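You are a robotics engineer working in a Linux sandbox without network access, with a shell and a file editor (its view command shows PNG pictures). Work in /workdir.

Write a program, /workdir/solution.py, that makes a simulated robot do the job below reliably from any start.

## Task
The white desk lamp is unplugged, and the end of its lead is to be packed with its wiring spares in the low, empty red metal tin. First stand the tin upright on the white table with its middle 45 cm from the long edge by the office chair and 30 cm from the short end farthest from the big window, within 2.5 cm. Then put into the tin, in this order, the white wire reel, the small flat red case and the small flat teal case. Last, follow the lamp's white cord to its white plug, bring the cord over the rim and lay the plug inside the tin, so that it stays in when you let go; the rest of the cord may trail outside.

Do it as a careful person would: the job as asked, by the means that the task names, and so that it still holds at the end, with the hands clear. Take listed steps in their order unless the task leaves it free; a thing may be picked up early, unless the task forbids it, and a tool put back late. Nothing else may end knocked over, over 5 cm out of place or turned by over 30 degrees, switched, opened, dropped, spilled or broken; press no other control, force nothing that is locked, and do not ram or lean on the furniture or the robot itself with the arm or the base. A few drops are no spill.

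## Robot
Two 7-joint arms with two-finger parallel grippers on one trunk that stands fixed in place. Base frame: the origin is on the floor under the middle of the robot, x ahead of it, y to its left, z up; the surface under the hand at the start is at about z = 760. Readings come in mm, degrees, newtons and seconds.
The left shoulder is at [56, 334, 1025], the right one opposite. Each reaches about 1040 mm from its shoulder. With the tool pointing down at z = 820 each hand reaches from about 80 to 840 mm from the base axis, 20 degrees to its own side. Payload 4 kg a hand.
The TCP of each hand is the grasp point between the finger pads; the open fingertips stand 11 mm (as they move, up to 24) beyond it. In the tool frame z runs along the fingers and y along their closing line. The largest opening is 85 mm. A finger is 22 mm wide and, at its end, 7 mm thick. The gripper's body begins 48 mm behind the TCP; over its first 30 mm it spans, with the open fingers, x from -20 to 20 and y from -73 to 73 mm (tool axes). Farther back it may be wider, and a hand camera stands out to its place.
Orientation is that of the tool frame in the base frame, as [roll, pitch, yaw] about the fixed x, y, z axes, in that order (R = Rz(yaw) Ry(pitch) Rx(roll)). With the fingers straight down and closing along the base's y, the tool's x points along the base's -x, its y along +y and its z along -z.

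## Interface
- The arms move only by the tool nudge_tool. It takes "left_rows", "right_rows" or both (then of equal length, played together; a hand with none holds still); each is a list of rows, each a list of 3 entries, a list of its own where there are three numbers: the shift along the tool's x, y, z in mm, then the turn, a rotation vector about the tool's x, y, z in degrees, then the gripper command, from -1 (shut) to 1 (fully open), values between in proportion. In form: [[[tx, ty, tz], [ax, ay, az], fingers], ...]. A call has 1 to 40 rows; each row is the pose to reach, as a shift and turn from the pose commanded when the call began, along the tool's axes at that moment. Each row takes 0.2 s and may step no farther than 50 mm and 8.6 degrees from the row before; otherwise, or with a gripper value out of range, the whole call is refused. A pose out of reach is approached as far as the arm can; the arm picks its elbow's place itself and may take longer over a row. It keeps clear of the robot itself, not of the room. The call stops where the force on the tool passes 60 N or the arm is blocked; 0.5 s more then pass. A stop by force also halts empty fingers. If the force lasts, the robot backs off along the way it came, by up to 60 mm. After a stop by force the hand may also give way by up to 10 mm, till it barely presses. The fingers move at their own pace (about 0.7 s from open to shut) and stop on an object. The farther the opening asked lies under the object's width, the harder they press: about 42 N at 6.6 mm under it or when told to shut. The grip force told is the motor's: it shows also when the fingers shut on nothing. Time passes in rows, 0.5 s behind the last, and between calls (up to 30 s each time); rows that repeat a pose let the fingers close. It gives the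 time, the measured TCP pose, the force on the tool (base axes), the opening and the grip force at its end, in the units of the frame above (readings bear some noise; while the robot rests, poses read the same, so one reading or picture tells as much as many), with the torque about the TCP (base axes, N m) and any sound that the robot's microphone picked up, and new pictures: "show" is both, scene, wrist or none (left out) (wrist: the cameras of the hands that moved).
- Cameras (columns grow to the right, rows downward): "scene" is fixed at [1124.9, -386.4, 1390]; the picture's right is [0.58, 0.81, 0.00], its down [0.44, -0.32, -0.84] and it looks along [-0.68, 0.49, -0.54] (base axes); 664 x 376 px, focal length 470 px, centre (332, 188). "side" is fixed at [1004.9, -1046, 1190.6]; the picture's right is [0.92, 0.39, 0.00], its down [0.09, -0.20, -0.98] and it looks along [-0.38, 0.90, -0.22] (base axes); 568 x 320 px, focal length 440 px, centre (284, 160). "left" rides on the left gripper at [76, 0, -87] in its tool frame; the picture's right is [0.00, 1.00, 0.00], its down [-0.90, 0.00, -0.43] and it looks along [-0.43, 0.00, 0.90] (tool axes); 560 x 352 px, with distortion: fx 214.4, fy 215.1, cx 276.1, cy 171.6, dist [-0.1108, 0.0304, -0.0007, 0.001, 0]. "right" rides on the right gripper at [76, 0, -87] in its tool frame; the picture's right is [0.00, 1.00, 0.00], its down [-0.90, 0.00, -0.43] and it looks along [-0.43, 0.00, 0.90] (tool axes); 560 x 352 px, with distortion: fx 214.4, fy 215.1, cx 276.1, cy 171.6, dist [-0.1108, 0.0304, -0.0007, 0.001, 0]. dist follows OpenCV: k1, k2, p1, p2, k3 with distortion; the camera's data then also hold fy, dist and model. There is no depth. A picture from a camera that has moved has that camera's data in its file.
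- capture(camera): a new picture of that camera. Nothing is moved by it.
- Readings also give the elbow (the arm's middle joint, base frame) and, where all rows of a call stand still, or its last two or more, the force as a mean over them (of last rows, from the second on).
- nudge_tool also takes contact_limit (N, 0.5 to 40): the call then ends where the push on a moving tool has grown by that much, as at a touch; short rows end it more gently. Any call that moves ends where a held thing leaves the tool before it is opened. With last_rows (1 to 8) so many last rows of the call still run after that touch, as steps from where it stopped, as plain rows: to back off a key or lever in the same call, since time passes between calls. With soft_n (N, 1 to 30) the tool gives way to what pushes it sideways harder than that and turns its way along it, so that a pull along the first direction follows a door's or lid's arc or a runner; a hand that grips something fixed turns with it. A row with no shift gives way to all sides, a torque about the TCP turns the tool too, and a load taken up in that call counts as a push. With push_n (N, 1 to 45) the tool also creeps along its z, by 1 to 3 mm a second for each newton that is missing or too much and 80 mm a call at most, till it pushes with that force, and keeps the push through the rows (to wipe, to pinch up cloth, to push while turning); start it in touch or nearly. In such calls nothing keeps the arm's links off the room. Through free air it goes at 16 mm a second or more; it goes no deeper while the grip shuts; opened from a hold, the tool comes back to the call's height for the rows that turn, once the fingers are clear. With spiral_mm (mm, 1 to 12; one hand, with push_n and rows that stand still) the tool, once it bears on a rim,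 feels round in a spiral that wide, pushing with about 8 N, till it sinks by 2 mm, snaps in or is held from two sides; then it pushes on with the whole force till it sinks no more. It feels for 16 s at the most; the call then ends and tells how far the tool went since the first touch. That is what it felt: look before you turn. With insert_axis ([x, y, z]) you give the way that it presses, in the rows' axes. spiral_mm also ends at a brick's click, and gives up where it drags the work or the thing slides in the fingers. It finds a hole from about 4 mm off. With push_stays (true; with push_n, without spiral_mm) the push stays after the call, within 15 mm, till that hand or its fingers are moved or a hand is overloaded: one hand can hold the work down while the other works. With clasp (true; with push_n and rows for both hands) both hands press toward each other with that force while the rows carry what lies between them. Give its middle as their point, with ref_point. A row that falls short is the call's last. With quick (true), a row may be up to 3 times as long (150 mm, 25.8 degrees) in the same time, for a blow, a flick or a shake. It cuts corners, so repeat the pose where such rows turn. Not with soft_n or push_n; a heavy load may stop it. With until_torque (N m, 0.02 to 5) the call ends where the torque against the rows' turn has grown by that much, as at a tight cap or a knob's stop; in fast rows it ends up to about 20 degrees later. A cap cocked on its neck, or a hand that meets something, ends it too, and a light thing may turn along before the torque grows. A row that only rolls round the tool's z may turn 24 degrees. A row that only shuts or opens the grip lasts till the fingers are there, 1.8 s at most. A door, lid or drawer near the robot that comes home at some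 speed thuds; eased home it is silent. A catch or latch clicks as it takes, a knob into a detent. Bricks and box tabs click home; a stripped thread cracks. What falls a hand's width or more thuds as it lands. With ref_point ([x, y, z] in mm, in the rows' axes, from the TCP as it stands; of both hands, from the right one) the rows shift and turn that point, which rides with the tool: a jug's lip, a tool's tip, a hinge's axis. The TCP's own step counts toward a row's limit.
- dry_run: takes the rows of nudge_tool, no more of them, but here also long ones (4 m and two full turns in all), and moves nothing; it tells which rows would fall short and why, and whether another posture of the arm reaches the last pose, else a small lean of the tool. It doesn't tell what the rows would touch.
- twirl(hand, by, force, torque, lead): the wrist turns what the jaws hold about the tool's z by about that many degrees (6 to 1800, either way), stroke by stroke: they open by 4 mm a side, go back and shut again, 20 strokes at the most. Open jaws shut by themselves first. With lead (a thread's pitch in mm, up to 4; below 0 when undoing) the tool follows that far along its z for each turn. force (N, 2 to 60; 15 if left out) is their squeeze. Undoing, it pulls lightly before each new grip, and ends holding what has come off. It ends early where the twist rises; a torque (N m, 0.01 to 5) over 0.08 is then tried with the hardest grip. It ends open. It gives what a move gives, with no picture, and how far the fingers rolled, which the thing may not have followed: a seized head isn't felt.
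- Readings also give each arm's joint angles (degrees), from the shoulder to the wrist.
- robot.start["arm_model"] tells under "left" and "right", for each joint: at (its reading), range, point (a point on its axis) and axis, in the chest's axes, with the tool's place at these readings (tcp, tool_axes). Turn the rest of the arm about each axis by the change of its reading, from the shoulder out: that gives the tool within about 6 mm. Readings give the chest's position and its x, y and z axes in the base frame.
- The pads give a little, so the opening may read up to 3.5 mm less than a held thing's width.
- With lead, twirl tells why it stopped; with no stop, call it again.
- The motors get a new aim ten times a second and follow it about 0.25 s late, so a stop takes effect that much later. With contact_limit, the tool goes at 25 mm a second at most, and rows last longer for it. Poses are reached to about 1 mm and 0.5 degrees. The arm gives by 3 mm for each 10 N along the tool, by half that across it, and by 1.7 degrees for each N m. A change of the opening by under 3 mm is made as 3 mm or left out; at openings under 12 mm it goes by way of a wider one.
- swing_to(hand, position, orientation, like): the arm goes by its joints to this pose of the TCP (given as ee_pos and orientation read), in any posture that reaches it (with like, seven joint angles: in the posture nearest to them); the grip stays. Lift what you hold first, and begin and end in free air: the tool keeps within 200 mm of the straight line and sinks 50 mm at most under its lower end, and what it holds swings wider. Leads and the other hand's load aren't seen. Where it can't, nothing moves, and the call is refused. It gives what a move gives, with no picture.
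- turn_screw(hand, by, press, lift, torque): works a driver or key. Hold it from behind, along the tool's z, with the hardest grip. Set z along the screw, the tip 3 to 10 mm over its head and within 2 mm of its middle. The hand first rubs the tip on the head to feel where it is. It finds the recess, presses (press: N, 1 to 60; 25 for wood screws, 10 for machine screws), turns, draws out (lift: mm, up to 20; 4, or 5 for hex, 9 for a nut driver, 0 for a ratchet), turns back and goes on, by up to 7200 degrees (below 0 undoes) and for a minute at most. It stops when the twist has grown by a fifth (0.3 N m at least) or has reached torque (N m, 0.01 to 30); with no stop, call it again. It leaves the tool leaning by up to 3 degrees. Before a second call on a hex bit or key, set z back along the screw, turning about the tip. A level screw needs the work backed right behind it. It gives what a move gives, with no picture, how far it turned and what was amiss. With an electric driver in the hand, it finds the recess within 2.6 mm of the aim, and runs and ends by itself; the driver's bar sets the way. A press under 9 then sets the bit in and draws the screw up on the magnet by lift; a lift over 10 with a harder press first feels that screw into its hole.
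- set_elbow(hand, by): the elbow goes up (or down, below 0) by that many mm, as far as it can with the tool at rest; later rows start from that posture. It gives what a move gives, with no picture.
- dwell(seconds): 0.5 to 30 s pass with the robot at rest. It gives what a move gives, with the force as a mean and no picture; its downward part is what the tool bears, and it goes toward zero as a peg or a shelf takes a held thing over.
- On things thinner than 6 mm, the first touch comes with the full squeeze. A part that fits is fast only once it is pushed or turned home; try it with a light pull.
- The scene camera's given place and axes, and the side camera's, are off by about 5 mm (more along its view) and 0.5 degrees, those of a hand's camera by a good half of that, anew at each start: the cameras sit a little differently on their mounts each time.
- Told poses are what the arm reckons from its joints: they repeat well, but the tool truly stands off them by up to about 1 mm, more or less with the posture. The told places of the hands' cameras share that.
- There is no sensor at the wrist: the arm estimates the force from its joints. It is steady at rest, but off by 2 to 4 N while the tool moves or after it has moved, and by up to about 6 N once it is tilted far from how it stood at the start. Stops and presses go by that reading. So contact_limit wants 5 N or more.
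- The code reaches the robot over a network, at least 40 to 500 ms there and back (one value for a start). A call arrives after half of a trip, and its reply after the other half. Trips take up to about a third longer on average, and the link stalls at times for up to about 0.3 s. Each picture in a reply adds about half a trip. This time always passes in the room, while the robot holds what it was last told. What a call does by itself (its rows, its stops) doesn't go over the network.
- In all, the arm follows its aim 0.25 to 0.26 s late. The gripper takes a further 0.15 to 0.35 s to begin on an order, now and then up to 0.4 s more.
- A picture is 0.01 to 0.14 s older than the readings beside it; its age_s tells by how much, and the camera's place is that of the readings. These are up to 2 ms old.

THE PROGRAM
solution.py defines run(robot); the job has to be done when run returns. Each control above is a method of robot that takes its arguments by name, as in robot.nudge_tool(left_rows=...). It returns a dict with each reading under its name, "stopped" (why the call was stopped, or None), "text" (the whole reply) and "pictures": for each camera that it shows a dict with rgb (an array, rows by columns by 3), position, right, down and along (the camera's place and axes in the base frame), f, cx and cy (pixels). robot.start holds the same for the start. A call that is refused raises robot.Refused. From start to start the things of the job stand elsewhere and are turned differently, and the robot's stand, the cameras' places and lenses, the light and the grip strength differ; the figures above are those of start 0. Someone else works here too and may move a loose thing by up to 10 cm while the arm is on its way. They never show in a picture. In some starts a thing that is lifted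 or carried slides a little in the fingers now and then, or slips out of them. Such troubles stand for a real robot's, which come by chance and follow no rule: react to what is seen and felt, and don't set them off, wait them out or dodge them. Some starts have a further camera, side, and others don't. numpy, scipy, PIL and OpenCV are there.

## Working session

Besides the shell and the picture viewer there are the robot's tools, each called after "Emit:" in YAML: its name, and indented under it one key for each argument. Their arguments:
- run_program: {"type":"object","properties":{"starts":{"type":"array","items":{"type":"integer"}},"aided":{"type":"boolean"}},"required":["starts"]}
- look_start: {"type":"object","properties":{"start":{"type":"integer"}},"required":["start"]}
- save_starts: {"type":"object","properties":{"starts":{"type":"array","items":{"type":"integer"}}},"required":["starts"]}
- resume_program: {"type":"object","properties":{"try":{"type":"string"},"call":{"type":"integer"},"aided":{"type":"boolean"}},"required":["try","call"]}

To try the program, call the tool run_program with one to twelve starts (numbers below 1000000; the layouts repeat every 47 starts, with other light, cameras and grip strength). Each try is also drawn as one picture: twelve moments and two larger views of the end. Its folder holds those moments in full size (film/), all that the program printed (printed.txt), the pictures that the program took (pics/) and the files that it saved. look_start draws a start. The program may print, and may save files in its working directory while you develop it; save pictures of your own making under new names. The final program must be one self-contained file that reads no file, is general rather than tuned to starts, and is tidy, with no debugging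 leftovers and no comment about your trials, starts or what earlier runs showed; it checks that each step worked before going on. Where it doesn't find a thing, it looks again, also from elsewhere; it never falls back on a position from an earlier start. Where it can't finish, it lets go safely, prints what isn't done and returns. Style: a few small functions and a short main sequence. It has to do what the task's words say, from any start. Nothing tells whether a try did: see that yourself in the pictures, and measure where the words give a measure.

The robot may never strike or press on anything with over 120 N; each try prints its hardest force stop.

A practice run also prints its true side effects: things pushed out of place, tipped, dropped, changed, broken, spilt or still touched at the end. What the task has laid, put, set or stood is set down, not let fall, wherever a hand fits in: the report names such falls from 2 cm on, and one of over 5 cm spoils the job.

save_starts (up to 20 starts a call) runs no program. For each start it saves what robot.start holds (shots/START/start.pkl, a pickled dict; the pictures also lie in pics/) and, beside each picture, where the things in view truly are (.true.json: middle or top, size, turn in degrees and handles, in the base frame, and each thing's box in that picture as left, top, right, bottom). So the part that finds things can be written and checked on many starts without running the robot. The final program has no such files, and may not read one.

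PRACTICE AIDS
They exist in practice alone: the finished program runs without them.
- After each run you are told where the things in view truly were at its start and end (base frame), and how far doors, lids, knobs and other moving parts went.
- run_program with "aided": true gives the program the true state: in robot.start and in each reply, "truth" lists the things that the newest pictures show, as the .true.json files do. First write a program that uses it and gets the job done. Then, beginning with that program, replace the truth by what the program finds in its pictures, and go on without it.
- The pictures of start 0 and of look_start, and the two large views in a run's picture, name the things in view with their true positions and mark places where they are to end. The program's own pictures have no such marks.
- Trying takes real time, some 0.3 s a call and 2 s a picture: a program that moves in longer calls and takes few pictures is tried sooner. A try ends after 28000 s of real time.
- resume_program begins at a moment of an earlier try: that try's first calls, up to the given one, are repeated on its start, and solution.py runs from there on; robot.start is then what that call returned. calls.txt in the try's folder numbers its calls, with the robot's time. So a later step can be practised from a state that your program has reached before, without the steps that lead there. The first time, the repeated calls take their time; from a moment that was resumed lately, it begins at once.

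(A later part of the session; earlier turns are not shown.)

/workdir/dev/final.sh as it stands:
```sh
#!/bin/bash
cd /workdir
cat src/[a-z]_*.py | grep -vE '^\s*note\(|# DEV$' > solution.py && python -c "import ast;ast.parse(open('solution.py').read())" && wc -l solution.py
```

Emit:
run_program:
  starts: [1199,1246,1293,1340,1387,1434,806,853,900,947,819,812]
  aided: true

```text
start 1199: the program ran to its end; ended at 478 s after 242 calls; force stops 0; side effects: none; picture: runs/058_start1199/film.png
truly, at the start (base frame, mm): scrap tin middle [537.0, 190.0, 790.0], turned 46.0 degrees; art table top top [1153.0, -403.0, 760.0], turned -45.0 degrees; wire reel middle [682.0, -164.0, 770.0], turned 48.0 degrees; clip case middle [450.0, -57.0, 767.0], turned 28.0 degrees; washer case middle [793.0, -45.0, 767.0], turned -151.0 degrees; desk lamp plug middle [1034.0, 521.0, 780.0], turned -135.0 degrees
truly, at the end (base frame, mm): scrap tin middle [821.0, 146.0, 790.0], turned 44.0 degrees; wire reel middle [830.0, 136.0, 774.0], turned 43.0 degrees; clip case middle [830.0, 136.0, 791.0], turned 41.0 degrees; washer case middle [831.0, 133.0, 805.0], turned -139.0 degrees; desk lamp plug middle [813.0, 171.0, 818.0], turned -126.0 degrees
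truly, parts that move: desk lamp head turns from 0 (shut) to 70 (open) degrees: -0 at the start, -0 to -0 on the way, -0 at the end; desk lamp switch slides from 0 (shut) to 16 (open) mm: 0 at the start, 0 to 0 on the way, 0 at the end
Trouble in laying the plug into the tin: the grip on the plug is 43 mm wide.
Trouble in laying the plug into the tin: the plug doesn't lie down in the tin.
The tin stands at its place, packed.
END plug [-24, 10, 58] t47 lamp 24.0 layings 2

start 1246: the program ran to its end; ended at 492 s after 247 calls; force stops 0; side effects: none; picture: runs/058_start1246/film.png
truly, at the start (base frame, mm): scrap tin middle [537.0, 190.0, 790.0], turned 46.0 degrees; art table top top [1153.0, -403.0, 760.0], turned -45.0 degrees; wire reel middle [682.0, -164.0, 770.0], turned 48.0 degrees; clip case middle [450.0, -57.0, 767.0], turned 28.0 degrees; washer case middle [793.0, -45.0, 767.0], turned -151.0 degrees; desk lamp plug middle [1034.0, 521.0, 780.0], turned -135.0 degrees
truly, at the end (base frame, mm): scrap tin middle [823.0, 147.0, 790.0], turned 45.0 degrees; wire reel middle [831.0, 139.0, 774.0], turned 48.0 degrees; clip case middle [833.0, 137.0, 791.0], turned 42.0 degrees; washer case middle [834.0, 134.0, 805.0], turned -137.0 degrees; desk lamp plug middle [810.0, 167.0, 816.0], turned -139.0 degrees
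truly, parts that move: desk lamp head turns from 0 (shut) to 70 (open) degrees: -0 at the start, -0 to -0 on the way, -0 at the end; desk lamp switch slides from 0 (shut) to 16 (open) mm: 0 at the start, 0 to 0 on the way, 0 at the end
Trouble in putting the reel into the tin: the reel left the fingers.
Trouble in laying the plug into the tin: the fingers met something at the plug.
Trouble in laying the plug into the tin: the plug doesn't lie down in the tin.
The tin stands at its place, packed.
END plug [-24, 3, 56] t105 lamp 19.0 layings 2

start 1293: the program ran to its end; ended at 538 s after 242 calls; force stops 0; side effects: none; picture: runs/058_start1293/film.png
truly, at the start (base frame, mm): scrap tin middle [537.0, 190.0, 790.0], turned 46.0 degrees; art table top top [1153.0, -403.0, 760.0], turned -45.0 degrees; wire reel middle [682.0, -164.0, 770.0], turned 48.0 degrees; clip case middle [450.0, -57.0, 767.0], turned 28.0 degrees; washer case middle [793.0, -45.0, 767.0], turned -151.0 degrees; desk lamp plug middle [1034.0, 521.0, 780.0], turned -135.0 degrees
truly, at the end (base frame, mm): scrap tin middle [825.0, 149.0, 790.0], turned 43.0 degrees; wire reel middle [832.0, 137.0, 774.0], turned 40.0 degrees; clip case middle [833.0, 138.0, 791.0], turned 40.0 degrees; washer case middle [835.0, 136.0, 805.0], turned -139.0 degrees; desk lamp plug middle [802.0, 162.0, 812.0], turned -133.0 degrees
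truly, parts that move: desk lamp head turns from 0 (shut) to 70 (open) degrees: -0 at the start, -0 to -0 on the way, -0 at the end; desk lamp switch slides from 0 (shut) to 16 (open) mm: 0 at the start, 0 to 0 on the way, 0 at the end
Trouble in putting the red case into the tin: the red case left the fingers.
Trouble in laying the plug into the tin: the plug lies askew in the fingers.
Trouble in laying the plug into the tin: the grip on the plug is 45 mm wide.
The tin stands at its place, packed.
END plug [-25, -9, 52] t31 lamp 28.0 layings 1

start 1340: the program ran to its end; ended at 650 s after 320 calls; force stops 0; side effects: none; picture: runs/058_start1340/film.png
truly, at the start (base frame, mm): scrap tin middle [537.0, 190.0, 790.0], turned 46.0 degrees; wire reel middle [682.0, -165.0, 770.0], turned 48.0 degrees; clip case middle [450.0, -57.0, 767.0], turned 28.0 degrees; washer case middle [793.0, -45.0, 767.0], turned -151.0 degrees; desk lamp plug middle [1035.0, 521.0, 780.0], turned -135.0 degrees
truly, at the end (base frame, mm): scrap tin middle [825.0, 147.0, 790.0], turned 38.0 degrees; wire reel middle [832.0, 135.0, 774.0], turned 36.0 degrees; clip case middle [831.0, 135.0, 791.0], turned 28.0 degrees; washer case middle [831.0, 132.0, 805.0], turned -167.0 degrees; desk lamp plug middle [817.0, 168.0, 823.0], turned -78.0 degrees
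truly, parts that move: desk lamp head turns from 0 (shut) to 70 (open) degrees: -0 at the start, -0 to -0 on the way, -0 at the end; desk lamp switch slides from 0 (shut) to 16 (open) mm: 0 at the start, 0 to 0 on the way, 0 at the end
Trouble in standing the tin at its place: the tin isn't as it was last seen.
Trouble in laying the plug into the tin: the plug lies askew in the fingers.
Trouble in laying the plug into the tin: the plug doesn't lie down in the tin.
Trouble in laying the plug into the tin: the plug doesn't lie down in the tin.
Trouble in laying the plug into the tin: the plug doesn't lie down in the tin.
The tin stands at its place, packed.
END plug [-21, 8, 63] t78 lamp 15.0 layings 4

start 1387: the program ran to its end; ended at 338 s after 163 calls; force stops 0; side effects: none; picture: runs/058_start1387/film.png
truly, at the start (base frame, mm): scrap tin middle [537.0, 190.0, 790.0], turned 46.0 degrees; art table top top [1153.0, -403.0, 760.0], turned -45.0 degrees; wire reel middle [682.0, -164.0, 770.0], turned 48.0 degrees; clip case middle [450.0, -57.0, 767.0], turned 28.0 degrees; washer case middle [793.0, -45.0, 767.0], turned -151.0 degrees; desk lamp plug middle [1034.0, 521.0, 780.0], turned -135.0 degrees
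truly, at the end (base frame, mm): scrap tin middle [819.0, 144.0, 790.0], turned 40.0 degrees; wire reel middle [826.0, 135.0, 774.0], turned 42.0 degrees; clip case middle [827.0, 133.0, 791.0], turned 37.0 degrees; washer case middle [827.0, 130.0, 805.0], turned -147.0 degrees; desk lamp plug middle [818.0, 163.0, 814.0], turned 174.0 degrees
truly, parts that move: desk lamp head turns from 0 (shut) to 70 (open) degrees: -0 at the start, -0 to -0 on the way, -0 at the end; desk lamp switch slides from 0 (shut) to 16 (open) mm: 0 at the start, 0 to 0 on the way, 0 at the end
The tin stands at its place, packed.
END plug [-15, 12, 54] t21 lamp 12.0 layings 1

start 1434: the program ran to its end; ended at 290 s after 166 calls; force stops 0; side effects: none; picture: runs/058_start1434/film.png
truly, at the start (base frame, mm): scrap tin middle [537.0, 190.0, 790.0], turned 46.0 degrees; art table top top [1153.0, -403.0, 760.0], turned -45.0 degrees; wire reel middle [682.0, -165.0, 770.0], turned 48.0 degrees; clip case middle [450.0, -57.0, 767.0], turned 28.0 degrees; washer case middle [793.0, -45.0, 767.0], turned -151.0 degrees; desk lamp plug middle [1035.0, 521.0, 780.0], turned -135.0 degrees; thread spool middle [785.0, -318.0, 782.0], turned -45.0 degrees
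truly, at the end (base frame, mm): scrap tin middle [817.0, 143.0, 790.0], turned 43.0 degrees; art table top top [1153.0, -403.0, 760.0], turned -45.0 degrees; wire reel middle [825.0, 134.0, 774.0], turned 44.0 degrees; clip case middle [825.0, 134.0, 791.0], turned 35.0 degrees; washer case middle [826.0, 130.0, 805.0], turned -147.0 degrees; desk lamp plug middle [818.0, 163.0, 815.0], turned 178.0 degrees
truly, parts that move: desk lamp head turns from 0 (shut) to 70 (open) degrees: -0 at the start, -0 to -0 on the way, -0 at the end; desk lamp switch slides from 0 (shut) to 16 (open) mm: 0 at the start, 0 to 0 on the way, 0 at the end
The tin stands at its place, packed.
END plug [-14, 14, 55] t22 lamp 15.0 layings 1

start 806: the program ran to its end; ended at 411 s after 202 calls; force stops 0; side effects: none; picture: runs/058_start806/film.png
truly, at the start (base frame, mm): scrap tin middle [350.0, -46.0, 790.0], turned 5.0 degrees; art table top top [1082.0, -473.0, 760.0], turned -45.0 degrees; wire reel middle [721.0, -114.0, 770.0], turned 37.0 degrees; clip case middle [612.0, -141.0, 767.0], turned -63.0 degrees; washer case middle [600.0, -33.0, 767.0], turned 80.0 degrees; desk lamp plug middle [925.0, 390.0, 781.0], turned -135.0 degrees
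truly, at the end (base frame, mm): scrap tin middle [753.0, 74.0, 790.0], turned 57.0 degrees; art table top top [1082.0, -473.0, 760.0], turned -45.0 degrees; wire reel middle [761.0, 63.0, 774.0], turned 18.0 degrees; clip case middle [761.0, 63.0, 791.0], turned -143.0 degrees; washer case middle [762.0, 61.0, 805.0], turned 33.0 degrees; desk lamp plug middle [760.0, 92.0, 816.0], turned -131.0 degrees
truly, parts that move: desk lamp head turns from 0 (shut) to 70 (open) degrees: -0 at the start, -0 to -0 on the way, -0 at the end; desk lamp switch slides from 0 (shut) to 16 (open) mm: 0 at the start, 0 to 0 on the way, 0 at the end
Trouble in laying the plug into the tin: the plug doesn't lie down in the tin.
The tin stands at its place, packed.
END plug [-11, 16, 56] t12 lamp 19.0 layings 2

start 853: the program ran to its end; ended at 697 s after 321 calls; force stops 0; side effects: none; picture: runs/058_start853/film.png
truly, at the start (base frame, mm): scrap tin middle [350.0, -46.0, 790.0], turned 5.0 degrees; art table top top [1082.0, -473.0, 760.0], turned -45.0 degrees; wire reel middle [721.0, -114.0, 770.0], turned 37.0 degrees; clip case middle [612.0, -141.0, 767.0], turned -63.0 degrees; washer case middle [600.0, -33.0, 767.0], turned 80.0 degrees; desk lamp plug middle [925.0, 390.0, 781.0], turned -135.0 degrees
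truly, at the end (base frame, mm): scrap tin middle [752.0, 68.0, 790.0], turned 51.0 degrees; art table top top [1082.0, -473.0, 760.0], turned -45.0 degrees; wire reel middle [758.0, 62.0, 774.0], turned 15.0 degrees; clip case middle [760.0, 58.0, 791.0], turned -143.0 degrees; washer case middle [761.0, 54.0, 805.0], turned 27.0 degrees; desk lamp plug middle [741.0, 92.0, 813.0], turned -157.0 degrees
truly, parts that move: desk lamp head turns from 0 (shut) to 70 (open) degrees: -0 at the start, -0 to -0 on the way, -0 at the end; desk lamp switch slides from 0 (shut) to 16 (open) mm: 0 at the start, 0 to 0 on the way, 0 at the end
Trouble in laying the plug into the tin: the plug doesn't lie down in the tin.
Trouble in laying the plug into the tin: the plug doesn't go down into the tin.
Trouble in laying the plug into the tin: the plug doesn't lie down in the tin.
The tin stands at its place, packed.
END plug [-26, 4, 53] t120 lamp 11.0 layings 3

start 900: the program ran to its end; ended at 478 s after 247 calls; force stops 0; side effects: none; picture: runs/058_start900/film.png
truly, at the start (base frame, mm): scrap tin middle [350.0, -46.0, 790.0], turned 5.0 degrees; art table top top [1082.0, -473.0, 760.0], turned -45.0 degrees; wire reel middle [721.0, -114.0, 770.0], turned 37.0 degrees; clip case middle [612.0, -141.0, 767.0], turned -63.0 degrees; washer case middle [600.0, -33.0, 767.0], turned 80.0 degrees; desk lamp plug middle [925.0, 390.0, 781.0], turned -135.0 degrees
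truly, at the end (base frame, mm): scrap tin middle [748.0, 70.0, 790.0], turned 43.0 degrees; wire reel middle [754.0, 57.0, 774.0], turned 4.0 degrees; clip case middle [754.0, 58.0, 791.0], turned -154.0 degrees; washer case middle [754.0, 55.0, 805.0], turned 19.0 degrees; desk lamp plug middle [731.0, 86.0, 814.0], turned -69.0 degrees
truly, parts that move: desk lamp head turns from 0 (shut) to 70 (open) degrees: -0 at the start, -0 to -0 on the way, -0 at the end; desk lamp switch slides from 0 (shut) to 16 (open) mm: 0 at the start, 0 to 0 on the way, 0 at the end
Trouble in laying the plug into the tin: the plug doesn't lie down in the tin.
Trouble in laying the plug into the tin: the plug doesn't lie down in the tin.
The tin stands at its place, packed.
END plug [-23, -5, 54] t62 lamp 21.0 layings 3

start 947: the program ran to its end; ended at 383 s after 198 calls; force stops 0; side effects: none; picture: runs/058_start947/film.png
truly, at the start (base frame, mm): scrap tin middle [350.0, -46.0, 790.0], turned 5.0 degrees; wire reel middle [721.0, -114.0, 770.0], turned 37.0 degrees; clip case middle [612.0, -141.0, 767.0], turned -63.0 degrees; washer case middle [600.0, -33.0, 767.0], turned 80.0 degrees; desk lamp plug middle [925.0, 390.0, 781.0], turned -135.0 degrees
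truly, at the end (base frame, mm): scrap tin middle [754.0, 68.0, 790.0], turned 71.0 degrees; wire reel middle [764.0, 58.0, 774.0], turned 32.0 degrees; clip case middle [765.0, 60.0, 791.0], turned -124.0 degrees; washer case middle [767.0, 58.0, 806.0], turned 51.0 degrees; desk lamp plug middle [740.0, 87.0, 810.0], turned 146.0 degrees
truly, parts that move: desk lamp head turns from 0 (shut) to 70 (open) degrees: -0 at the start, -0 to -0 on the way, -0 at the end; desk lamp switch slides from 0 (shut) to 16 (open) mm: 0 at the start, 0 to 0 on the way, 0 at the end
Trouble in laying the plug into the tin: the plug doesn't lie down in the tin.
The tin stands at its place, packed.
END plug [-24, -1, 50] t49 lamp 0.0 layings 2

start 819: the program ran to its end; ended at 455 s after 245 calls; force stops 0; side effects: none; picture: runs/058_start819/film.png
truly, at the start (base frame, mm): scrap tin middle [547.0, 182.0, 790.0], turned -79.0 degrees; wire reel middle [543.0, -165.0, 770.0], turned 0.0 degrees; clip case middle [359.0, 41.0, 767.0], turned 42.0 degrees; washer case middle [882.0, -150.0, 767.0], turned -26.0 degrees; desk lamp plug middle [1005.0, 493.0, 781.0], turned 170.0 degrees
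truly, at the end (base frame, mm): scrap tin middle [781.0, 104.0, 790.0], turned -50.0 degrees; wire reel middle [790.0, 100.0, 774.0], turned 30.0 degrees; clip case middle [788.0, 100.0, 791.0], turned 73.0 degrees; washer case middle [797.0, 100.0, 805.0], turned 78.0 degrees; desk lamp plug middle [760.0, 120.0, 818.0], turned 178.0 degrees
truly, parts that move: desk lamp head turns from 0 (shut) to 70 (open) degrees: -0 at the start, -0 to -0 on the way, -0 at the end; desk lamp switch slides from 0 (shut) to 16 (open) mm: 0 at the start, 0 to 0 on the way, 0 at the end; stapler arm turns from 0 (shut) to 9 (open) degrees: -0 at the start, -0 to -0 on the way, -0 at the end
Trouble in putting the teal case into the tin: the teal case left the fingers.
Trouble in putting the teal case into the tin: the left arm was stopped: stopped in row 2 (left hand): the held thing left the tool; the commanded pose is now the measured one.
Trouble in laying the plug into the tin: the plug doesn't lie down in the tin.
The tin stands at its place, packed.
END plug [-25, -7, 58] t33 lamp 0.0 layings 2

start 812: the program ran to its end; ended at 477 s after 224 calls; force stops 0; side effects: none; picture: runs/058_start812/film.png
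truly, at the start (base frame, mm): scrap tin middle [755.0, 47.0, 790.0], turned -89.0 degrees; art table top top [1117.0, -438.0, 760.0], turned -45.0 degrees; wire reel middle [534.0, -231.0, 770.0], turned -60.0 degrees; clip case middle [530.0, -2.0, 767.0], turned 169.0 degrees; washer case middle [805.0, -213.0, 767.0], turned 57.0 degrees; desk lamp plug middle [1004.0, 491.0, 781.0], turned -111.0 degrees; thread spool middle [750.0, -354.0, 782.0], turned -45.0 degrees
truly, at the end (base frame, mm): scrap tin middle [784.0, 110.0, 790.0], turned -117.0 degrees; wire reel middle [787.0, 96.0, 774.0], turned -98.0 degrees; clip case middle [787.0, 96.0, 791.0], turned -168.0 degrees; washer case middle [788.0, 94.0, 805.0], turned 14.0 degrees; desk lamp plug middle [784.0, 126.0, 809.0], turned 1.0 degrees
truly, parts that move: desk lamp head turns from 0 (shut) to 70 (open) degrees: -0 at the start, -0 to -0 on the way, -0 at the end; desk lamp switch slides from 0 (shut) to 16 (open) mm: 0 at the start, 0 to 0 on the way, 0 at the end
Trouble in laying the plug into the tin: the grip on the plug is 0 mm wide.
The tin stands at its place, packed.
END plug [-13, 10, 49] t22 lamp 23.0 layings 1
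```

```bash
cd /workdir; cp -r src dev/bak/src_058; bash dev/final.sh; awk 'length>120{print FILENAME": "FNR}' solution.py; grep -nE "note\(|DEV|truth|open\(|pickle|start [0-9]|trial" solution.py; python -m pyflakes solution.py 2>&1 | head; md5sum solution.py; cp solution.py dev/bak/final_059.py; cat dev/lastpics.py dev/lampfl.py
```

```text
1538 solution.py
python3.13: No module named pyflakes
8409467288ee7f1c587ce16633ab6564  solution.py
import sys,glob,cv2,numpy as np,json
from common import *
ims=[]
for d in sorted(glob.glob('/workdir/runs/'+sys.argv[1])):
    ps=sorted(glob.glob(d+'/pics/*_left.png'),key=lambda p:int(p.split('/')[-1].split('_')[0]))
    row=[]
    for p in ps[-3:]:
        im=cv2.imread(p)[...,::-1]
        r=(im[...,0].astype(int)-im[...,1:].max(2))>35
        r[:, :150]=0; r[:,410:]=0; r[260:]=0
        ys,xs=np.nonzero(r); cx,cy=(int(np.median(xs)),int(np.median(ys))) if len(xs) else (280,170)
        cy=int(np.clip(cy,70,280)); c=im[cy-70:cy+70,cx-70:cx+70]
        row.append(cv2.resize(c,(210,210),interpolation=cv2.INTER_CUBIC))
    ims.append(lab(np.ascontiguousarray(np.hstack(row)),d[-11:]))
sheet(ims,2,'/workdir/tmp/a.png')
import sys,glob,cv2,numpy as np
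from common import *
ims=[]
for d in sorted(glob.glob('/workdir/runs/'+sys.argv[1])):
    ps=sorted(glob.glob(d+'/film/*.png'))
    a,b=(cv2.imread(p,0) for p in (ps[0],ps[-1]))
    im=np.dstack([a,b,b]); im=cv2.resize(im,(426,241),interpolation=cv2.INTER_AREA)
    ims.append(lab(np.ascontiguousarray(im),d[-11:]))
sheet(ims,3,'/workdir/tmp/a.png')
```

```bash
cd /workdir; cat src/d_arm.py src/e_room.py
```

```text
# ---------------------------------------------------------------- the hand's shape and the room it needs

def fingertip(opening):
    """How far the fingertips stand beyond the TCP."""
    return np.sqrt(57.5 ** 2 - (opening / 2 - 5.7) ** 2) - 33.1


def hand_balls(opening):
    """Balls (x, y, z, radius in the tool frame) that fill the fingers, the gripper, its camera and the wrist."""
    tip, half = fingertip(opening), opening / 2
    finger = [(half + out, tip - back, r) for out, back, r in
              [(3.5, 3.5, 3.5), (3.5, 12, 3.5), (4, 21, 4), (5, 30, 5), (9, 39, 6), (17, 45, 7), (25, 51, 7)]]
    finger += [((half + 85) / 2, (tip - 126) / 2, 8), (60, -78, 10)]
    balls = [(side * max(11 - r, 8 * (r > 5)), jaw * y, z, r)
             for (y, z, r), jaw, side in product(finger, (-1, 1), (-1, 1))]
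    balls += [(0, 0, z, r) for z, r in [(-105, 40), (-140, 44), (-180, 47), (-225, 47), (-270, 47), (-310, 52)]]
    balls += [(0, 20, -70, 21), (0, -20, -70, 21), (82, 0, -100, 28), (-48, 0, -125, 28),
              (55, 20, -180, 35), (55, -20, -180, 35)]
    return np.array(balls, float)


Block = namedtuple("Block", "pose half rounding hollow", defaults=[False])


def distance_to(block, points):
    """Signed distance of points from an upright block with rounded corners; a hollow one is only its wall."""
    x, y, z = np.moveaxis(np.abs((points - block.pose.p) @ block.pose.R) - block.half, -1, 0)
    x, y = x + block.rounding, y + block.rounding
    side = np.hypot(np.maximum(x, 0), np.maximum(y, 0)) + np.minimum(np.maximum(x, y), 0) - block.rounding
    if block.hollow:
        side = np.abs(side + 2.5) - 2.5
    return np.hypot(np.maximum(side, 0), np.maximum(z, 0)) + np.minimum(np.maximum(side, z), 0)


def clearance(poses, balls, blocks):
    """For each pose, the least gap (up to 30 mm) between the balls and the blocks, and that to the table."""
    points = poses.p[:, None] + balls[:, :3] @ poses.R.transpose(0, 2, 1)
    gaps = np.full(len(points), 30.0)
    for block in blocks:
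        near = np.minimum(distance_to(block, backed(poses, 80).p), distance_to(block, backed(poses, 260).p)) < 165
        gaps[near] = np.minimum(gaps[near], (distance_to(block, points[near]) - balls[:, 3]).min(1))
    return gaps, (points[..., 2] - balls[:, 3]).min(1) - TABLE


# ---------------------------------------------------------------- one arm

class Arm:
    """An arm's last readings, the opening asked of its jaws, what they hold, and where its camera truly sits."""

    def __init__(self, robot, side):
        self.robot, self.side, self.reading = robot, side, robot.start
        self.home = Pose(HOME[side], attitude(0, 15))
        self.asked, self.load = 85.0, None
        self.offset, self.trust = np.zeros(3), 0.5

    def told(self, name):
        return self.reading[f"{self.side}_{name}"]

    @property
    def pose(self):
        return Pose(np.array(self.told("ee_pos")), turn("xyz", *self.told("orientation")))

    @property
    def opening(self):
        return self.told("grip_width")

    def holds(self, name):
        return self.load is not None and self.load.name == name

    def bearing(self, point):
        return heading_of(point - SHOULDER[self.side])

    def twist(self, poses):
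        return abs(wrap(heading_of(poses.R[..., 0]) - self.bearing(poses.p)))

    def wrist(self, poses):
        """The way from the shoulder to the wrist."""
        return backed(poses, HAND).p - SHOULDER[self.side]

    def reaches(self, poses):
        far = np.linalg.norm(self.wrist(poses), axis=-1)
        return (far > 275) & (far < 727) & (self.twist(poses) < 140)

    def straightness(self, poses):
        """From 0 to 1, how near the hand comes to lining up with the forearm, where the wrist may flip over."""
        wrist = self.wrist(poses)
        far, tool = np.linalg.norm(wrist, axis=-1), poses.R[..., 2]
        bend = np.arccos(np.clip((far ** 2 + FOREARM ** 2 - UPPER_ARM ** 2) / (2 * FOREARM * far), -1, 1))
        droop = bend - np.arcsin(wrist[..., 2] / far)
        ahead = (tool * unit(wrist * [1, 1, 0])).sum(-1)
        return np.clip((20 - np.degrees(np.arctan2(-tool[..., 2], ahead) - droop)) / 20, 0, 1)

    @property
    def wound(self):
        """Whether the wrist's joints stand so far round that they may run into their stops."""
        return abs(self.told("joint angles")[4]) > 95

    def view(self, picture):
        """The picture as a view; with the jaws wide open it also serves to check the camera's mount."""
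        if self.opening > 84:
            offset, trust = camera_offset(View(picture, self.pose, self.opening), self.opening)
            if trust > self.trust:
                self.offset, self.trust = offset, trust
        return View(picture, self.pose, self.opening, self.offset)

    def look(self):
        return self.view(self.robot.capture(camera=self.side)["pictures"][self.side])

    def play(self, poses, **options):
        start = inverse(self.pose)
        fingers = float(np.clip(self.asked / 42.5 - 1, -1, 1))
        steps = [compose(start, pose) for pose in poses]
        rows = [[s.p.tolist(), Rotation.from_matrix(s.R).as_rotvec(degrees=True).tolist(), fingers] for s in steps]
        self.reading = self.robot.nudge_tool(**{self.side + "_rows": rows}, show="none", **options)
        if self.load and (self.opening < self.load.least or "left the tool" in (self.reading["stopped"] or "")):
            name, self.load = self.load.name, None
            raise Trouble(f"the {name} left the fingers")
        return self.reading["stopped"]

    def follow(self, goals, step, **options):
        poses = path(self.pose, goals, step, min(step / 2, 7.0))
        for first in range(0, len(poses), 40):
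            stopped = self.play(poses[first:first + 40], **options)
            if stopped:
                return stopped
        return None

    def move(self, *goals, step=36.0):
        """Go through the poses on straight lines; slowly with the plug, lest its cord tug at the lamp."""
        stopped = self.follow(goals, 7.0 if self.holds("plug") else step)
        if stopped:
            raise Trouble(f"the {self.side} arm was stopped: {stopped}")

    def feel(self, *goals, limit=7.0):
        """Go slowly and stop at a touch; gives the way that is left, a degree of turn counting as a millimetre."""
        self.follow(goals, 5.0, contact_limit=limit)
        return np.linalg.norm(goals[-1].p - self.pose.p) + max(angle_between(goals[-1], self.pose) - 3, 0)

    def grip(self, opening):
        self.asked, self.load = opening, None
        self.play([self.pose] * 2)
        return self.opening

    def raise_elbow(self):
        """Bring the elbow back up where it has swung out sideways."""
        if abs(self.told("joint angles")[2]) > 40 and self.told("elbow")[2] < 1300:
            self.reading = self.robot.set_elbow(hand=self.side, by=250)

    def swing_home(self):
        """Take up the usual posture: elbow up, camera ahead."""
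        turn_in = self.bearing(self.home.p) * (1 if self.side == "right" else -1)
        self.reading = self.robot.swing_to(
            hand=self.side, position=self.home.p.tolist(), like=[turn_in, 10, 0, 90, 0, 60, 0],
            orientation=Rotation.from_matrix(self.home.R).as_euler("xyz", degrees=True).tolist())

# ---------------------------------------------------------------- the table and what stands on it

# In the table's frame x runs along the edge by the chair and y along the short end, from their common corner.
GOAL = np.array([300.0, 450.0, 0.0])
PALE_EDGE = (3.0, 0.0)  # by how much the table seems larger, as the side of its short end shows pale too
WORK_AREA = (800, 680)
LOOKOUTS = [(230, 230, 72, 450), (470, 170, 68, 420), (270, 500, 68, 380), (100, 100, 78, 330), (100, 400, 72, 330),
            (620, 120, 62, 300), (520, 380, 60, 330), (300, 60, 72, 300)]  # x, y, how steeply and from how far
CORD_LOOKOUTS = [(240, 760, 62, 330), (320, 430, 68, 360), (130, 470, 70, 330)]
CORD_ROOT, CORD_LENGTH = np.array([480.0, 760.0, 0.0]), 560.0
FURNISHING = {  # middle, half sizes, turn, rounding
    "lamp head": ((500, 570, 298), (192, 24, 14), 0, 0), "lamp arm": ((500, 650, 370), (25, 75, 70), 0, 0),
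    "lamp post": ((515, 700, 215), (30, 18, 215), 0, 0), "lamp foot": ((530, 685, 10), (62, 67, 12), 0, 0),
    "speaker": ((106, 912, 54), (40, 40, 54), 10, 10), "spool": ((599, 100, 23), (18, 18, 23), 0, 18),
    "pot": ((660, 880, 95), (165, 125, 97), 0, 30), "stapler": ((720, 700, 20), (100, 60, 20), 0, 0),
    "canvas": ((400, 925, 95), (95, 60, 97), 0, 0), "tall canvas": ((320, 960, 140), (80, 22, 140), 0, 0),
    "wall": ((400, 1100, 240), (900, 110, 600), 0, 0), "cart": ((-200, 800, -60), (180, 250, 200), 0, 0),
    "mat": ((900, 405, -20), (252, 146, 20), 0, 0),
}
TURNED_HEAD = ((527, 547, 298), (192, 24, 14), 20, 0)  # where the lamp's head goes if the cord tugs its foot round


def table_edges(view):
    """Points in the table's plane where a plain, pale surface ends, with the directions into that surface."""
    rgb = cv2.GaussianBlur(view.picture["rgb"], (0, 0), 1).astype(np.float32)
    low, high = rgb.min(2), rgb.max(2)
    slope = np.stack([cv2.Sobel(low, cv2.CV_32F, 1, 0), cv2.Sobel(low, cv2.CV_32F, 0, 1)], -1)
    free = ~ndimage.binary_dilation(view.hidden, iterations=12)
    plain = free & (high - low < 0.22 * high) & (low > 0.55 * np.percentile(low[free], 90))
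    plain &= np.linalg.norm(slope, axis=-1) < 32
    edges = cv2.Canny(np.int16(slope[..., 0]), np.int16(slope[..., 1]), 40, 80, L2gradient=True)
    rows, columns = np.nonzero(free & (edges > 0))
    pixels, inward = np.c_[columns, rows], unit(slope[rows, columns])
    points, further, inside = (view.on_plane(pixels + step, TABLE) for step in (0, inward[:, ::-1] * [-1, 1], inward))
    normals = unit(np.cross(further - points, UP))
    normals *= np.sign(((inside - points) * normals).sum(1, keepdims=True))
    good = np.all([sample(np.float32(plain), pixels + step * inward) > 0.5 for step in (6, 10, 14)], axis=0)
    good &= ((points - view.eye) @ view.axes[2] > 0) & (np.linalg.norm(points - view.eye, axis=1) < 1000)
    return np.c_[points, normals][good]


def find_table(views):
    """The table's frame, from the two edges that meet at the corner before the robot; None if they don't show."""
    edges = np.concatenate([table_edges(view) for view in views])

    def strongest_line(inward):
        offsets = edges[edges[:, 3:] @ inward > 0.95, :3] @ inward
        votes = ndimage.gaussian_filter1d(np.histogram(offsets, 800, (-200, 600))[0].astype(float), 3)
        return votes.max(), votes.argmax() - 199.5

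    frames = [turn("z", yaw) for yaw in np.arange(-75, -15, 0.2)]
    lines = np.array([[strongest_line(R[:, axis]) for axis in (0, 1)] for R in frames])
    best = lines[:, :, 0].prod(1).argmax()
    votes, offsets = lines[best].T
    return Pose(frames[best] @ [*(offsets + PALE_EDGE), TABLE], frames[best]) if votes.min() > 2 else None
```

Emit:
run_program:
  starts: [2350,2351,2352,2353,2354,2355,2356,2357,2358,2359,2360,2361]

```text
start 2350: the program ran to its end; ended at 295 s after 160 calls; force stops 0; side effects: none; picture: runs/059_start2350/film.png
truly, at the start (base frame, mm): scrap tin middle [631.0, 145.0, 790.0], turned 52.0 degrees; art table top top [1082.0, -403.0, 760.0], turned -45.0 degrees; wire reel middle [684.0, 42.0, 770.0], turned -140.0 degrees; clip case middle [596.0, -146.0, 767.0], turned -53.0 degrees; washer case middle [544.0, -191.0, 767.0], turned 102.0 degrees; desk lamp plug middle [845.0, 105.0, 780.0], turned 176.0 degrees; thread spool middle [714.0, -318.0, 782.0], turned -45.0 degrees
truly, at the end (base frame, mm): scrap tin middle [748.0, 147.0, 790.0], turned 51.0 degrees; wire reel middle [757.0, 136.0, 774.0], turned 168.0 degrees; clip case middle [756.0, 137.0, 791.0], turned -139.0 degrees; washer case middle [759.0, 135.0, 805.0], turned 43.0 degrees; desk lamp plug middle [736.0, 165.0, 810.0], turned 133.0 degrees
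truly, parts that move: desk lamp head turns from 0 (shut) to 70 (open) degrees: -0 at the start, -0 to -0 on the way, -0 at the end; desk lamp switch slides from 0 (shut) to 16 (open) mm: 0 at the start, 0 to 0 on the way, 0 at the end; stapler arm turns from 0 (shut) to 9 (open) degrees: -0 at the start, -0 to -0 on the way, -0 at the end
The tin stands at its place, packed.

start 2351: the program ran to its end; ended at 277 s after 158 calls; force stops 0; side effects: none; picture: runs/059_start2351/film.png
truly, at the start (base frame, mm): scrap tin middle [674.0, 117.0, 790.0], turned 96.0 degrees; wire reel middle [626.0, -43.0, 770.0], turned -98.0 degrees; clip case middle [480.0, 108.0, 767.0], turned 62.0 degrees; washer case middle [624.0, -284.0, 767.0], turned -58.0 degrees; desk lamp plug middle [1027.0, 380.0, 780.0], turned -155.0 degrees
truly, at the end (base frame, mm): scrap tin middle [757.0, 76.0, 790.0], turned 96.0 degrees; wire reel middle [764.0, 64.0, 774.0], turned -127.0 degrees; clip case middle [764.0, 66.0, 791.0], turned 30.0 degrees; washer case middle [765.0, 66.0, 805.0], turned 23.0 degrees; desk lamp plug middle [759.0, 92.0, 819.0], turned -148.0 degrees
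truly, parts that move: desk lamp head turns from 0 (shut) to 70 (open) degrees: -0 at the start, -0 to -0 on the way, -0 at the end; desk lamp switch slides from 0 (shut) to 16 (open) mm: 0 at the start, 0 to 0 on the way, 0 at the end; stapler arm turns from 0 (shut) to 9 (open) degrees: -0 at the start, -0 to -0 on the way, -0 at the end
The tin stands at its place, packed.

start 2352: the program ran to its end; ended at 462 s after 239 calls; force stops 0; side effects: none; picture: runs/059_start2352/film.png
truly, at the start (base frame, mm): scrap tin middle [583.0, 146.0, 790.0], turned 31.0 degrees; art table top top [1082.0, -474.0, 760.0], turned -45.0 degrees; wire reel middle [469.0, 66.0, 770.0], turned -166.0 degrees; clip case middle [375.0, -50.0, 767.0], turned -121.0 degrees; washer case middle [674.0, -226.0, 767.0], turned -140.0 degrees; desk lamp plug middle [970.0, 456.0, 781.0], turned 50.0 degrees; acrylic paint bottle middle [672.0, 559.0, 713.0], turned -58.0 degrees; acrylic paint bottle middle [640.0, 583.0, 713.0], turned -58.0 degrees; acrylic paint bottle middle [608.0, 608.0, 713.0], turned -11.0 degrees; acrylic paint bottle middle [714.0, 587.0, 713.0], turned -74.0 degrees; acrylic paint bottle middle [643.0, 643.0, 713.0], turned -57.0 degrees
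truly, at the end (base frame, mm): scrap tin middle [757.0, 74.0, 790.0], turned 15.0 degrees; wire reel middle [762.0, 62.0, 774.0], turned 153.0 degrees; clip case middle [761.0, 62.0, 791.0], turned -160.0 degrees; washer case middle [760.0, 57.0, 808.0], turned -168.0 degrees; desk lamp plug middle [754.0, 94.0, 804.0], turned 101.0 degrees
truly, parts that move: desk lamp head turns from 0 (shut) to 70 (open) degrees: -0 at the start, -0 to -0 on the way, -0 at the end; desk lamp switch slides from 0 (shut) to 16 (open) mm: 0 at the start, 0 to 0 on the way, 0 at the end
Trouble in laying the plug into the tin: the plug left the fingers.
Trouble in laying the plug into the tin: the plug left the fingers.
The tin stands at its place, packed.

start 2353: the program ran to its end; ended at 318 s after 155 calls; force stops 0; side effects: none; picture: runs/059_start2353/film.png
truly, at the start (base frame, mm): scrap tin middle [441.0, 112.0, 790.0], turned -40.0 degrees; wire reel middle [443.0, -111.0, 770.0], turned -12.0 degrees; clip case middle [375.0, -18.0, 767.0], turned 164.0 degrees; washer case middle [580.0, -28.0, 767.0], turned 122.0 degrees; desk lamp plug middle [1018.0, 499.0, 778.0], turned -80.0 degrees
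truly, at the end (base frame, mm): scrap tin middle [791.0, 116.0, 790.0], turned -18.0 degrees; wire reel middle [798.0, 105.0, 774.0], turned -35.0 degrees; clip case middle [798.0, 105.0, 791.0], turned -151.0 degrees; washer case middle [798.0, 102.0, 805.0], turned 28.0 degrees; desk lamp plug middle [790.0, 132.0, 811.0], turned 36.0 degrees
truly, parts that move: desk lamp head turns from 0 (shut) to 70 (open) degrees: -0 at the start, -0 to -0 on the way, -0 at the end; desk lamp switch slides from 0 (shut) to 16 (open) mm: 0 at the start, 0 to 0 on the way, 0 at the end
The tin stands at its place, packed.

start 2354: the program ran to its end; ended at 344 s after 163 calls; force stops 0; side effects: none; picture: runs/059_start2354/film.png
truly, at the start (base frame, mm): scrap tin middle [494.0, 43.0, 790.0], turned 76.0 degrees; art table top top [1082.0, -403.0, 760.0], turned -45.0 degrees; wire reel middle [330.0, -22.0, 770.0], turned 67.0 degrees; clip case middle [395.0, 121.0, 767.0], turned 49.0 degrees; washer case middle [612.0, -306.0, 767.0], turned 23.0 degrees; desk lamp plug middle [970.0, 527.0, 781.0], turned 53.0 degrees; thread spool middle [714.0, -318.0, 782.0], turned -45.0 degrees
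truly, at the end (base frame, mm): scrap tin middle [761.0, 149.0, 790.0], turned 87.0 degrees; art table top top [1082.0, -403.0, 760.0], turned -45.0 degrees; wire reel middle [770.0, 139.0, 774.0], turned 68.0 degrees; clip case middle [769.0, 138.0, 791.0], turned 36.0 degrees; washer case middle [768.0, 138.0, 805.0], turned 32.0 degrees; desk lamp plug middle [754.0, 170.0, 811.0], turned 110.0 degrees
truly, parts that move: desk lamp head turns from 0 (shut) to 70 (open) degrees: -0 at the start, -0 to -0 on the way, -0 at the end; desk lamp switch slides from 0 (shut) to 16 (open) mm: 0 at the start, 0 to 0 on the way, 0 at the end
The tin stands at its place, packed.

start 2355: the program ran to its end; ended at 283 s after 159 calls; force stops 0; side effects: none; picture: runs/059_start2355/film.png
truly, at the start (base frame, mm): scrap tin middle [685.0, 130.0, 790.0], turned -138.0 degrees; art table top top [1153.0, -473.0, 760.0], turned -45.0 degrees; wire reel middle [586.0, -216.0, 770.0], turned 135.0 degrees; clip case middle [704.0, -100.0, 767.0], turned -28.0 degrees; washer case middle [835.0, -171.0, 767.0], turned 95.0 degrees; desk lamp plug middle [752.0, 320.0, 781.0], turned 106.0 degrees
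truly, at the end (base frame, mm): scrap tin middle [819.0, 71.0, 790.0], turned -116.0 degrees; wire reel middle [830.0, 64.0, 774.0], turned 147.0 degrees; clip case middle [830.0, 64.0, 791.0], turned -120.0 degrees; washer case middle [835.0, 65.0, 806.0], turned 67.0 degrees; desk lamp plug middle [800.0, 81.0, 806.0], turned 158.0 degrees
truly, parts that move: desk lamp head turns from 0 (shut) to 70 (open) degrees: -0 at the start, -0 to -0 on the way, -0 at the end; desk lamp switch slides from 0 (shut) to 16 (open) mm: 0 at the start, 0 to 0 on the way, 0 at the end
Trouble in putting the teal case into the tin: the teal case isn't as it was last seen.
The tin stands at its place, packed.

start 2356: the program ran to its end; ended at 404 s after 187 calls; force stops 0; side effects: none; picture: runs/059_start2356/film.png
truly, at the start (base frame, mm): scrap tin middle [477.0, 62.0, 790.0], turned -155.0 degrees; art table top top [1117.0, -509.0, 760.0], turned -45.0 degrees; wire reel middle [709.0, -344.0, 770.0], turned 141.0 degrees; clip case middle [614.0, -120.0, 767.0], turned -62.0 degrees; washer case middle [832.0, -302.0, 767.0], turned -39.0 degrees; desk lamp plug middle [868.0, 121.0, 781.0], turned 124.0 degrees
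truly, at the end (base frame, mm): scrap tin middle [788.0, 43.0, 790.0], turned -168.0 degrees; wire reel middle [789.0, 29.0, 774.0], turned 26.0 degrees; clip case middle [789.0, 29.0, 791.0], turned -172.0 degrees; washer case middle [788.0, 27.0, 806.0], turned 2.0 degrees; desk lamp plug middle [789.0, 64.0, 806.0], turned 92.0 degrees
truly, parts that move: desk lamp head turns from 0 (shut) to 70 (open) degrees: -0 at the start, -0 to -0 on the way, -0 at the end; desk lamp switch slides from 0 (shut) to 16 (open) mm: 0 at the start, 0 to 0 on the way, 0 at the end; stapler arm turns from 0 (shut) to 9 (open) degrees: -0 at the start, -0 to -0 on the way, -0 at the end
The tin stands at its place, packed.

start 2357: the program ran to its end; ended at 409 s after 220 calls; force stops 0; side effects: none; picture: runs/059_start2357/film.png
truly, at the start (base frame, mm): scrap tin middle [350.0, -46.0, 790.0], turned 5.0 degrees; wire reel middle [721.0, -114.0, 770.0], turned 37.0 degrees; clip case middle [612.0, -141.0, 767.0], turned -63.0 degrees; washer case middle [600.0, -33.0, 767.0], turned 80.0 degrees; desk lamp plug middle [925.0, 390.0, 781.0], turned -135.0 degrees
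truly, at the end (base frame, mm): scrap tin middle [750.0, 70.0, 790.0], turned 52.0 degrees; wire reel middle [758.0, 60.0, 774.0], turned 14.0 degrees; clip case middle [757.0, 61.0, 791.0], turned -144.0 degrees; washer case middle [759.0, 56.0, 805.0], turned 28.0 degrees; desk lamp plug middle [738.0, 95.0, 813.0], turned -155.0 degrees
truly, parts that move: desk lamp head turns from 0 (shut) to 70 (open) degrees: -0 at the start, -0 to -0 on the way, -0 at the end; desk lamp switch slides from 0 (shut) to 16 (open) mm: 0 at the start, 0 to 0 on the way, 0 at the end
Trouble in laying the plug into the tin: the plug doesn't lie down in the tin.
The tin stands at its place, packed.

start 2358: the program ran to its end; ended at 366 s after 183 calls; force stops 0; side effects: none; picture: runs/059_start2358/film.png
truly, at the start (base frame, mm): scrap tin middle [682.0, -24.0, 790.0], turned 41.0 degrees; art table top top [1153.0, -473.0, 760.0], turned -45.0 degrees; wire reel middle [813.0, -155.0, 770.0], turned 161.0 degrees; clip case middle [499.0, -45.0, 767.0], turned -122.0 degrees; washer case middle [815.0, -261.0, 767.0], turned -21.0 degrees; desk lamp plug middle [1040.0, 458.0, 781.0], turned 22.0 degrees
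truly, at the end (base frame, mm): scrap tin middle [825.0, 73.0, 790.0], turned 62.0 degrees; wire reel middle [834.0, 63.0, 774.0], turned 77.0 degrees; clip case middle [834.0, 63.0, 791.0], turned -138.0 degrees; washer case middle [835.0, 61.0, 805.0], turned 39.0 degrees; desk lamp plug middle [822.0, 88.0, 812.0], turned 42.0 degrees
truly, parts that move: desk lamp head turns from 0 (shut) to 70 (open) degrees: -0 at the start, -0 to -0 on the way, -0 at the end; desk lamp switch slides from 0 (shut) to 16 (open) mm: 0 at the start, 0 to 0 on the way, 0 at the end; stapler arm turns from 0 (shut) to 9 (open) degrees: -0 at the start, -0 to -0 on the way, -0 at the end
Trouble in putting the reel into the tin: the reel isn't as it was last seen.
The tin stands at its place, packed.

start 2359: the program ran to its end; ended at 306 s after 149 calls; force stops 0; side effects: none; picture: runs/059_start2359/film.png
truly, at the start (base frame, mm): scrap tin middle [535.0, -18.0, 790.0], turned 33.0 degrees; art table top top [1117.0, -438.0, 760.0], turned -45.0 degrees; wire reel middle [608.0, -302.0, 770.0], turned -90.0 degrees; clip case middle [673.0, 30.0, 767.0], turned -86.0 degrees; washer case middle [709.0, -153.0, 767.0], turned 84.0 degrees; desk lamp plug middle [1009.0, 492.0, 781.0], turned 102.0 degrees; thread spool middle [750.0, -353.0, 782.0], turned -45.0 degrees
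truly, at the end (base frame, mm): scrap tin middle [785.0, 112.0, 790.0], turned 43.0 degrees; wire reel middle [794.0, 101.0, 774.0], turned -100.0 degrees; clip case middle [793.0, 101.0, 791.0], turned -144.0 degrees; washer case middle [794.0, 99.0, 805.0], turned 36.0 degrees; desk lamp plug middle [780.0, 130.0, 814.0], turned 129.0 degrees
truly, parts that move: desk lamp head turns from 0 (shut) to 70 (open) degrees: -0 at the start, -0 to -0 on the way, -0 at the end; desk lamp switch slides from 0 (shut) to 16 (open) mm: 0 at the start, 0 to 0 on the way, 0 at the end
The tin stands at its place, packed.

start 2360: the program ran to its end; ended at 820 s after 388 calls; force stops 0; side effects: none; picture: runs/059_start2360/film.png
truly, at the start (base frame, mm): scrap tin middle [721.0, -74.0, 790.0], turned -10.0 degrees; art table top top [1117.0, -438.0, 760.0], turned -45.0 degrees; wire reel middle [586.0, -276.0, 770.0], turned -26.0 degrees; clip case middle [495.0, 197.0, 767.0], turned 62.0 degrees; washer case middle [598.0, -152.0, 767.0], turned -25.0 degrees; desk lamp plug middle [932.0, 107.0, 779.0], turned 32.0 degrees; thread spool middle [750.0, -353.0, 782.0], turned -45.0 degrees
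truly, at the end (base frame, mm): scrap tin middle [780.0, 105.0, 790.0], turned -38.0 degrees; art table top top [1117.0, -438.0, 760.0], turned -45.0 degrees; wire reel middle [780.0, 93.0, 774.0], turned -72.0 degrees; clip case middle [780.0, 92.0, 791.0], turned -1.0 degrees; washer case middle [788.0, 97.0, 805.0], turned -15.0 degrees; desk lamp plug middle [767.0, 112.0, 821.0], turned 53.0 degrees
truly, parts that move: desk lamp head turns from 0 (shut) to 70 (open) degrees: -0 at the start, -0 to -0 on the way, -0 at the end; desk lamp switch slides from 0 (shut) to 16 (open) mm: 0 at the start, 0 to 0 on the way, 0 at the end; stapler arm turns from 0 (shut) to 9 (open) degrees: -0 at the start, -0 to -0 on the way, -0 at the end
Trouble in laying the plug into the tin: the plug doesn't lie down in the tin.
Trouble in laying the plug into the tin: the plug doesn't lie down in the tin.
Trouble in laying the plug into the tin: the plug doesn't lie down in the tin.
Trouble in laying the plug into the tin: the tin isn't as it was last seen.
The tin stands at its place, packed.

start 2361: the program ran to its end; ended at 460 s after 247 calls; force stops 0; side effects: none; picture: runs/059_start2361/film.png
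truly, at the start (base frame, mm): scrap tin middle [520.0, 31.0, 790.0], turned 158.0 degrees; art table top top [1082.0, -403.0, 760.0], turned -45.0 degrees; wire reel middle [328.0, -3.0, 770.0], turned 134.0 degrees; clip case middle [492.0, -164.0, 767.0], turned -59.0 degrees; washer case middle [777.0, -194.0, 767.0], turned 50.0 degrees; desk lamp plug middle [773.0, 272.0, 781.0], turned 72.0 degrees; thread spool middle [714.0, -318.0, 782.0], turned -45.0 degrees
truly, at the end (base frame, mm): scrap tin middle [750.0, 145.0, 790.0], turned 166.0 degrees; art table top top [1082.0, -403.0, 760.0], turned -45.0 degrees; wire reel middle [757.0, 134.0, 774.0], turned 120.0 degrees; clip case middle [758.0, 133.0, 791.0], turned -143.0 degrees; washer case middle [758.0, 132.0, 805.0], turned 37.0 degrees; desk lamp plug middle [741.0, 162.0, 812.0], turned 104.0 degrees
truly, parts that move: desk lamp head turns from 0 (shut) to 70 (open) degrees: -0 at the start, -0 to -0 on the way, -0 at the end; desk lamp switch slides from 0 (shut) to 16 (open) mm: 0 at the start, 0 to 0 on the way, 0 at the end
Trouble in laying the plug into the tin: the plug doesn't lie down in the tin.
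The tin stands at its place, packed.
```

```bash
cd /workdir/dev; python lastpics.py '059_*'; cp ../tmp/a.png ../tmp/b.png; python lampfl.py '059_*'
```

```text
(no output)
```

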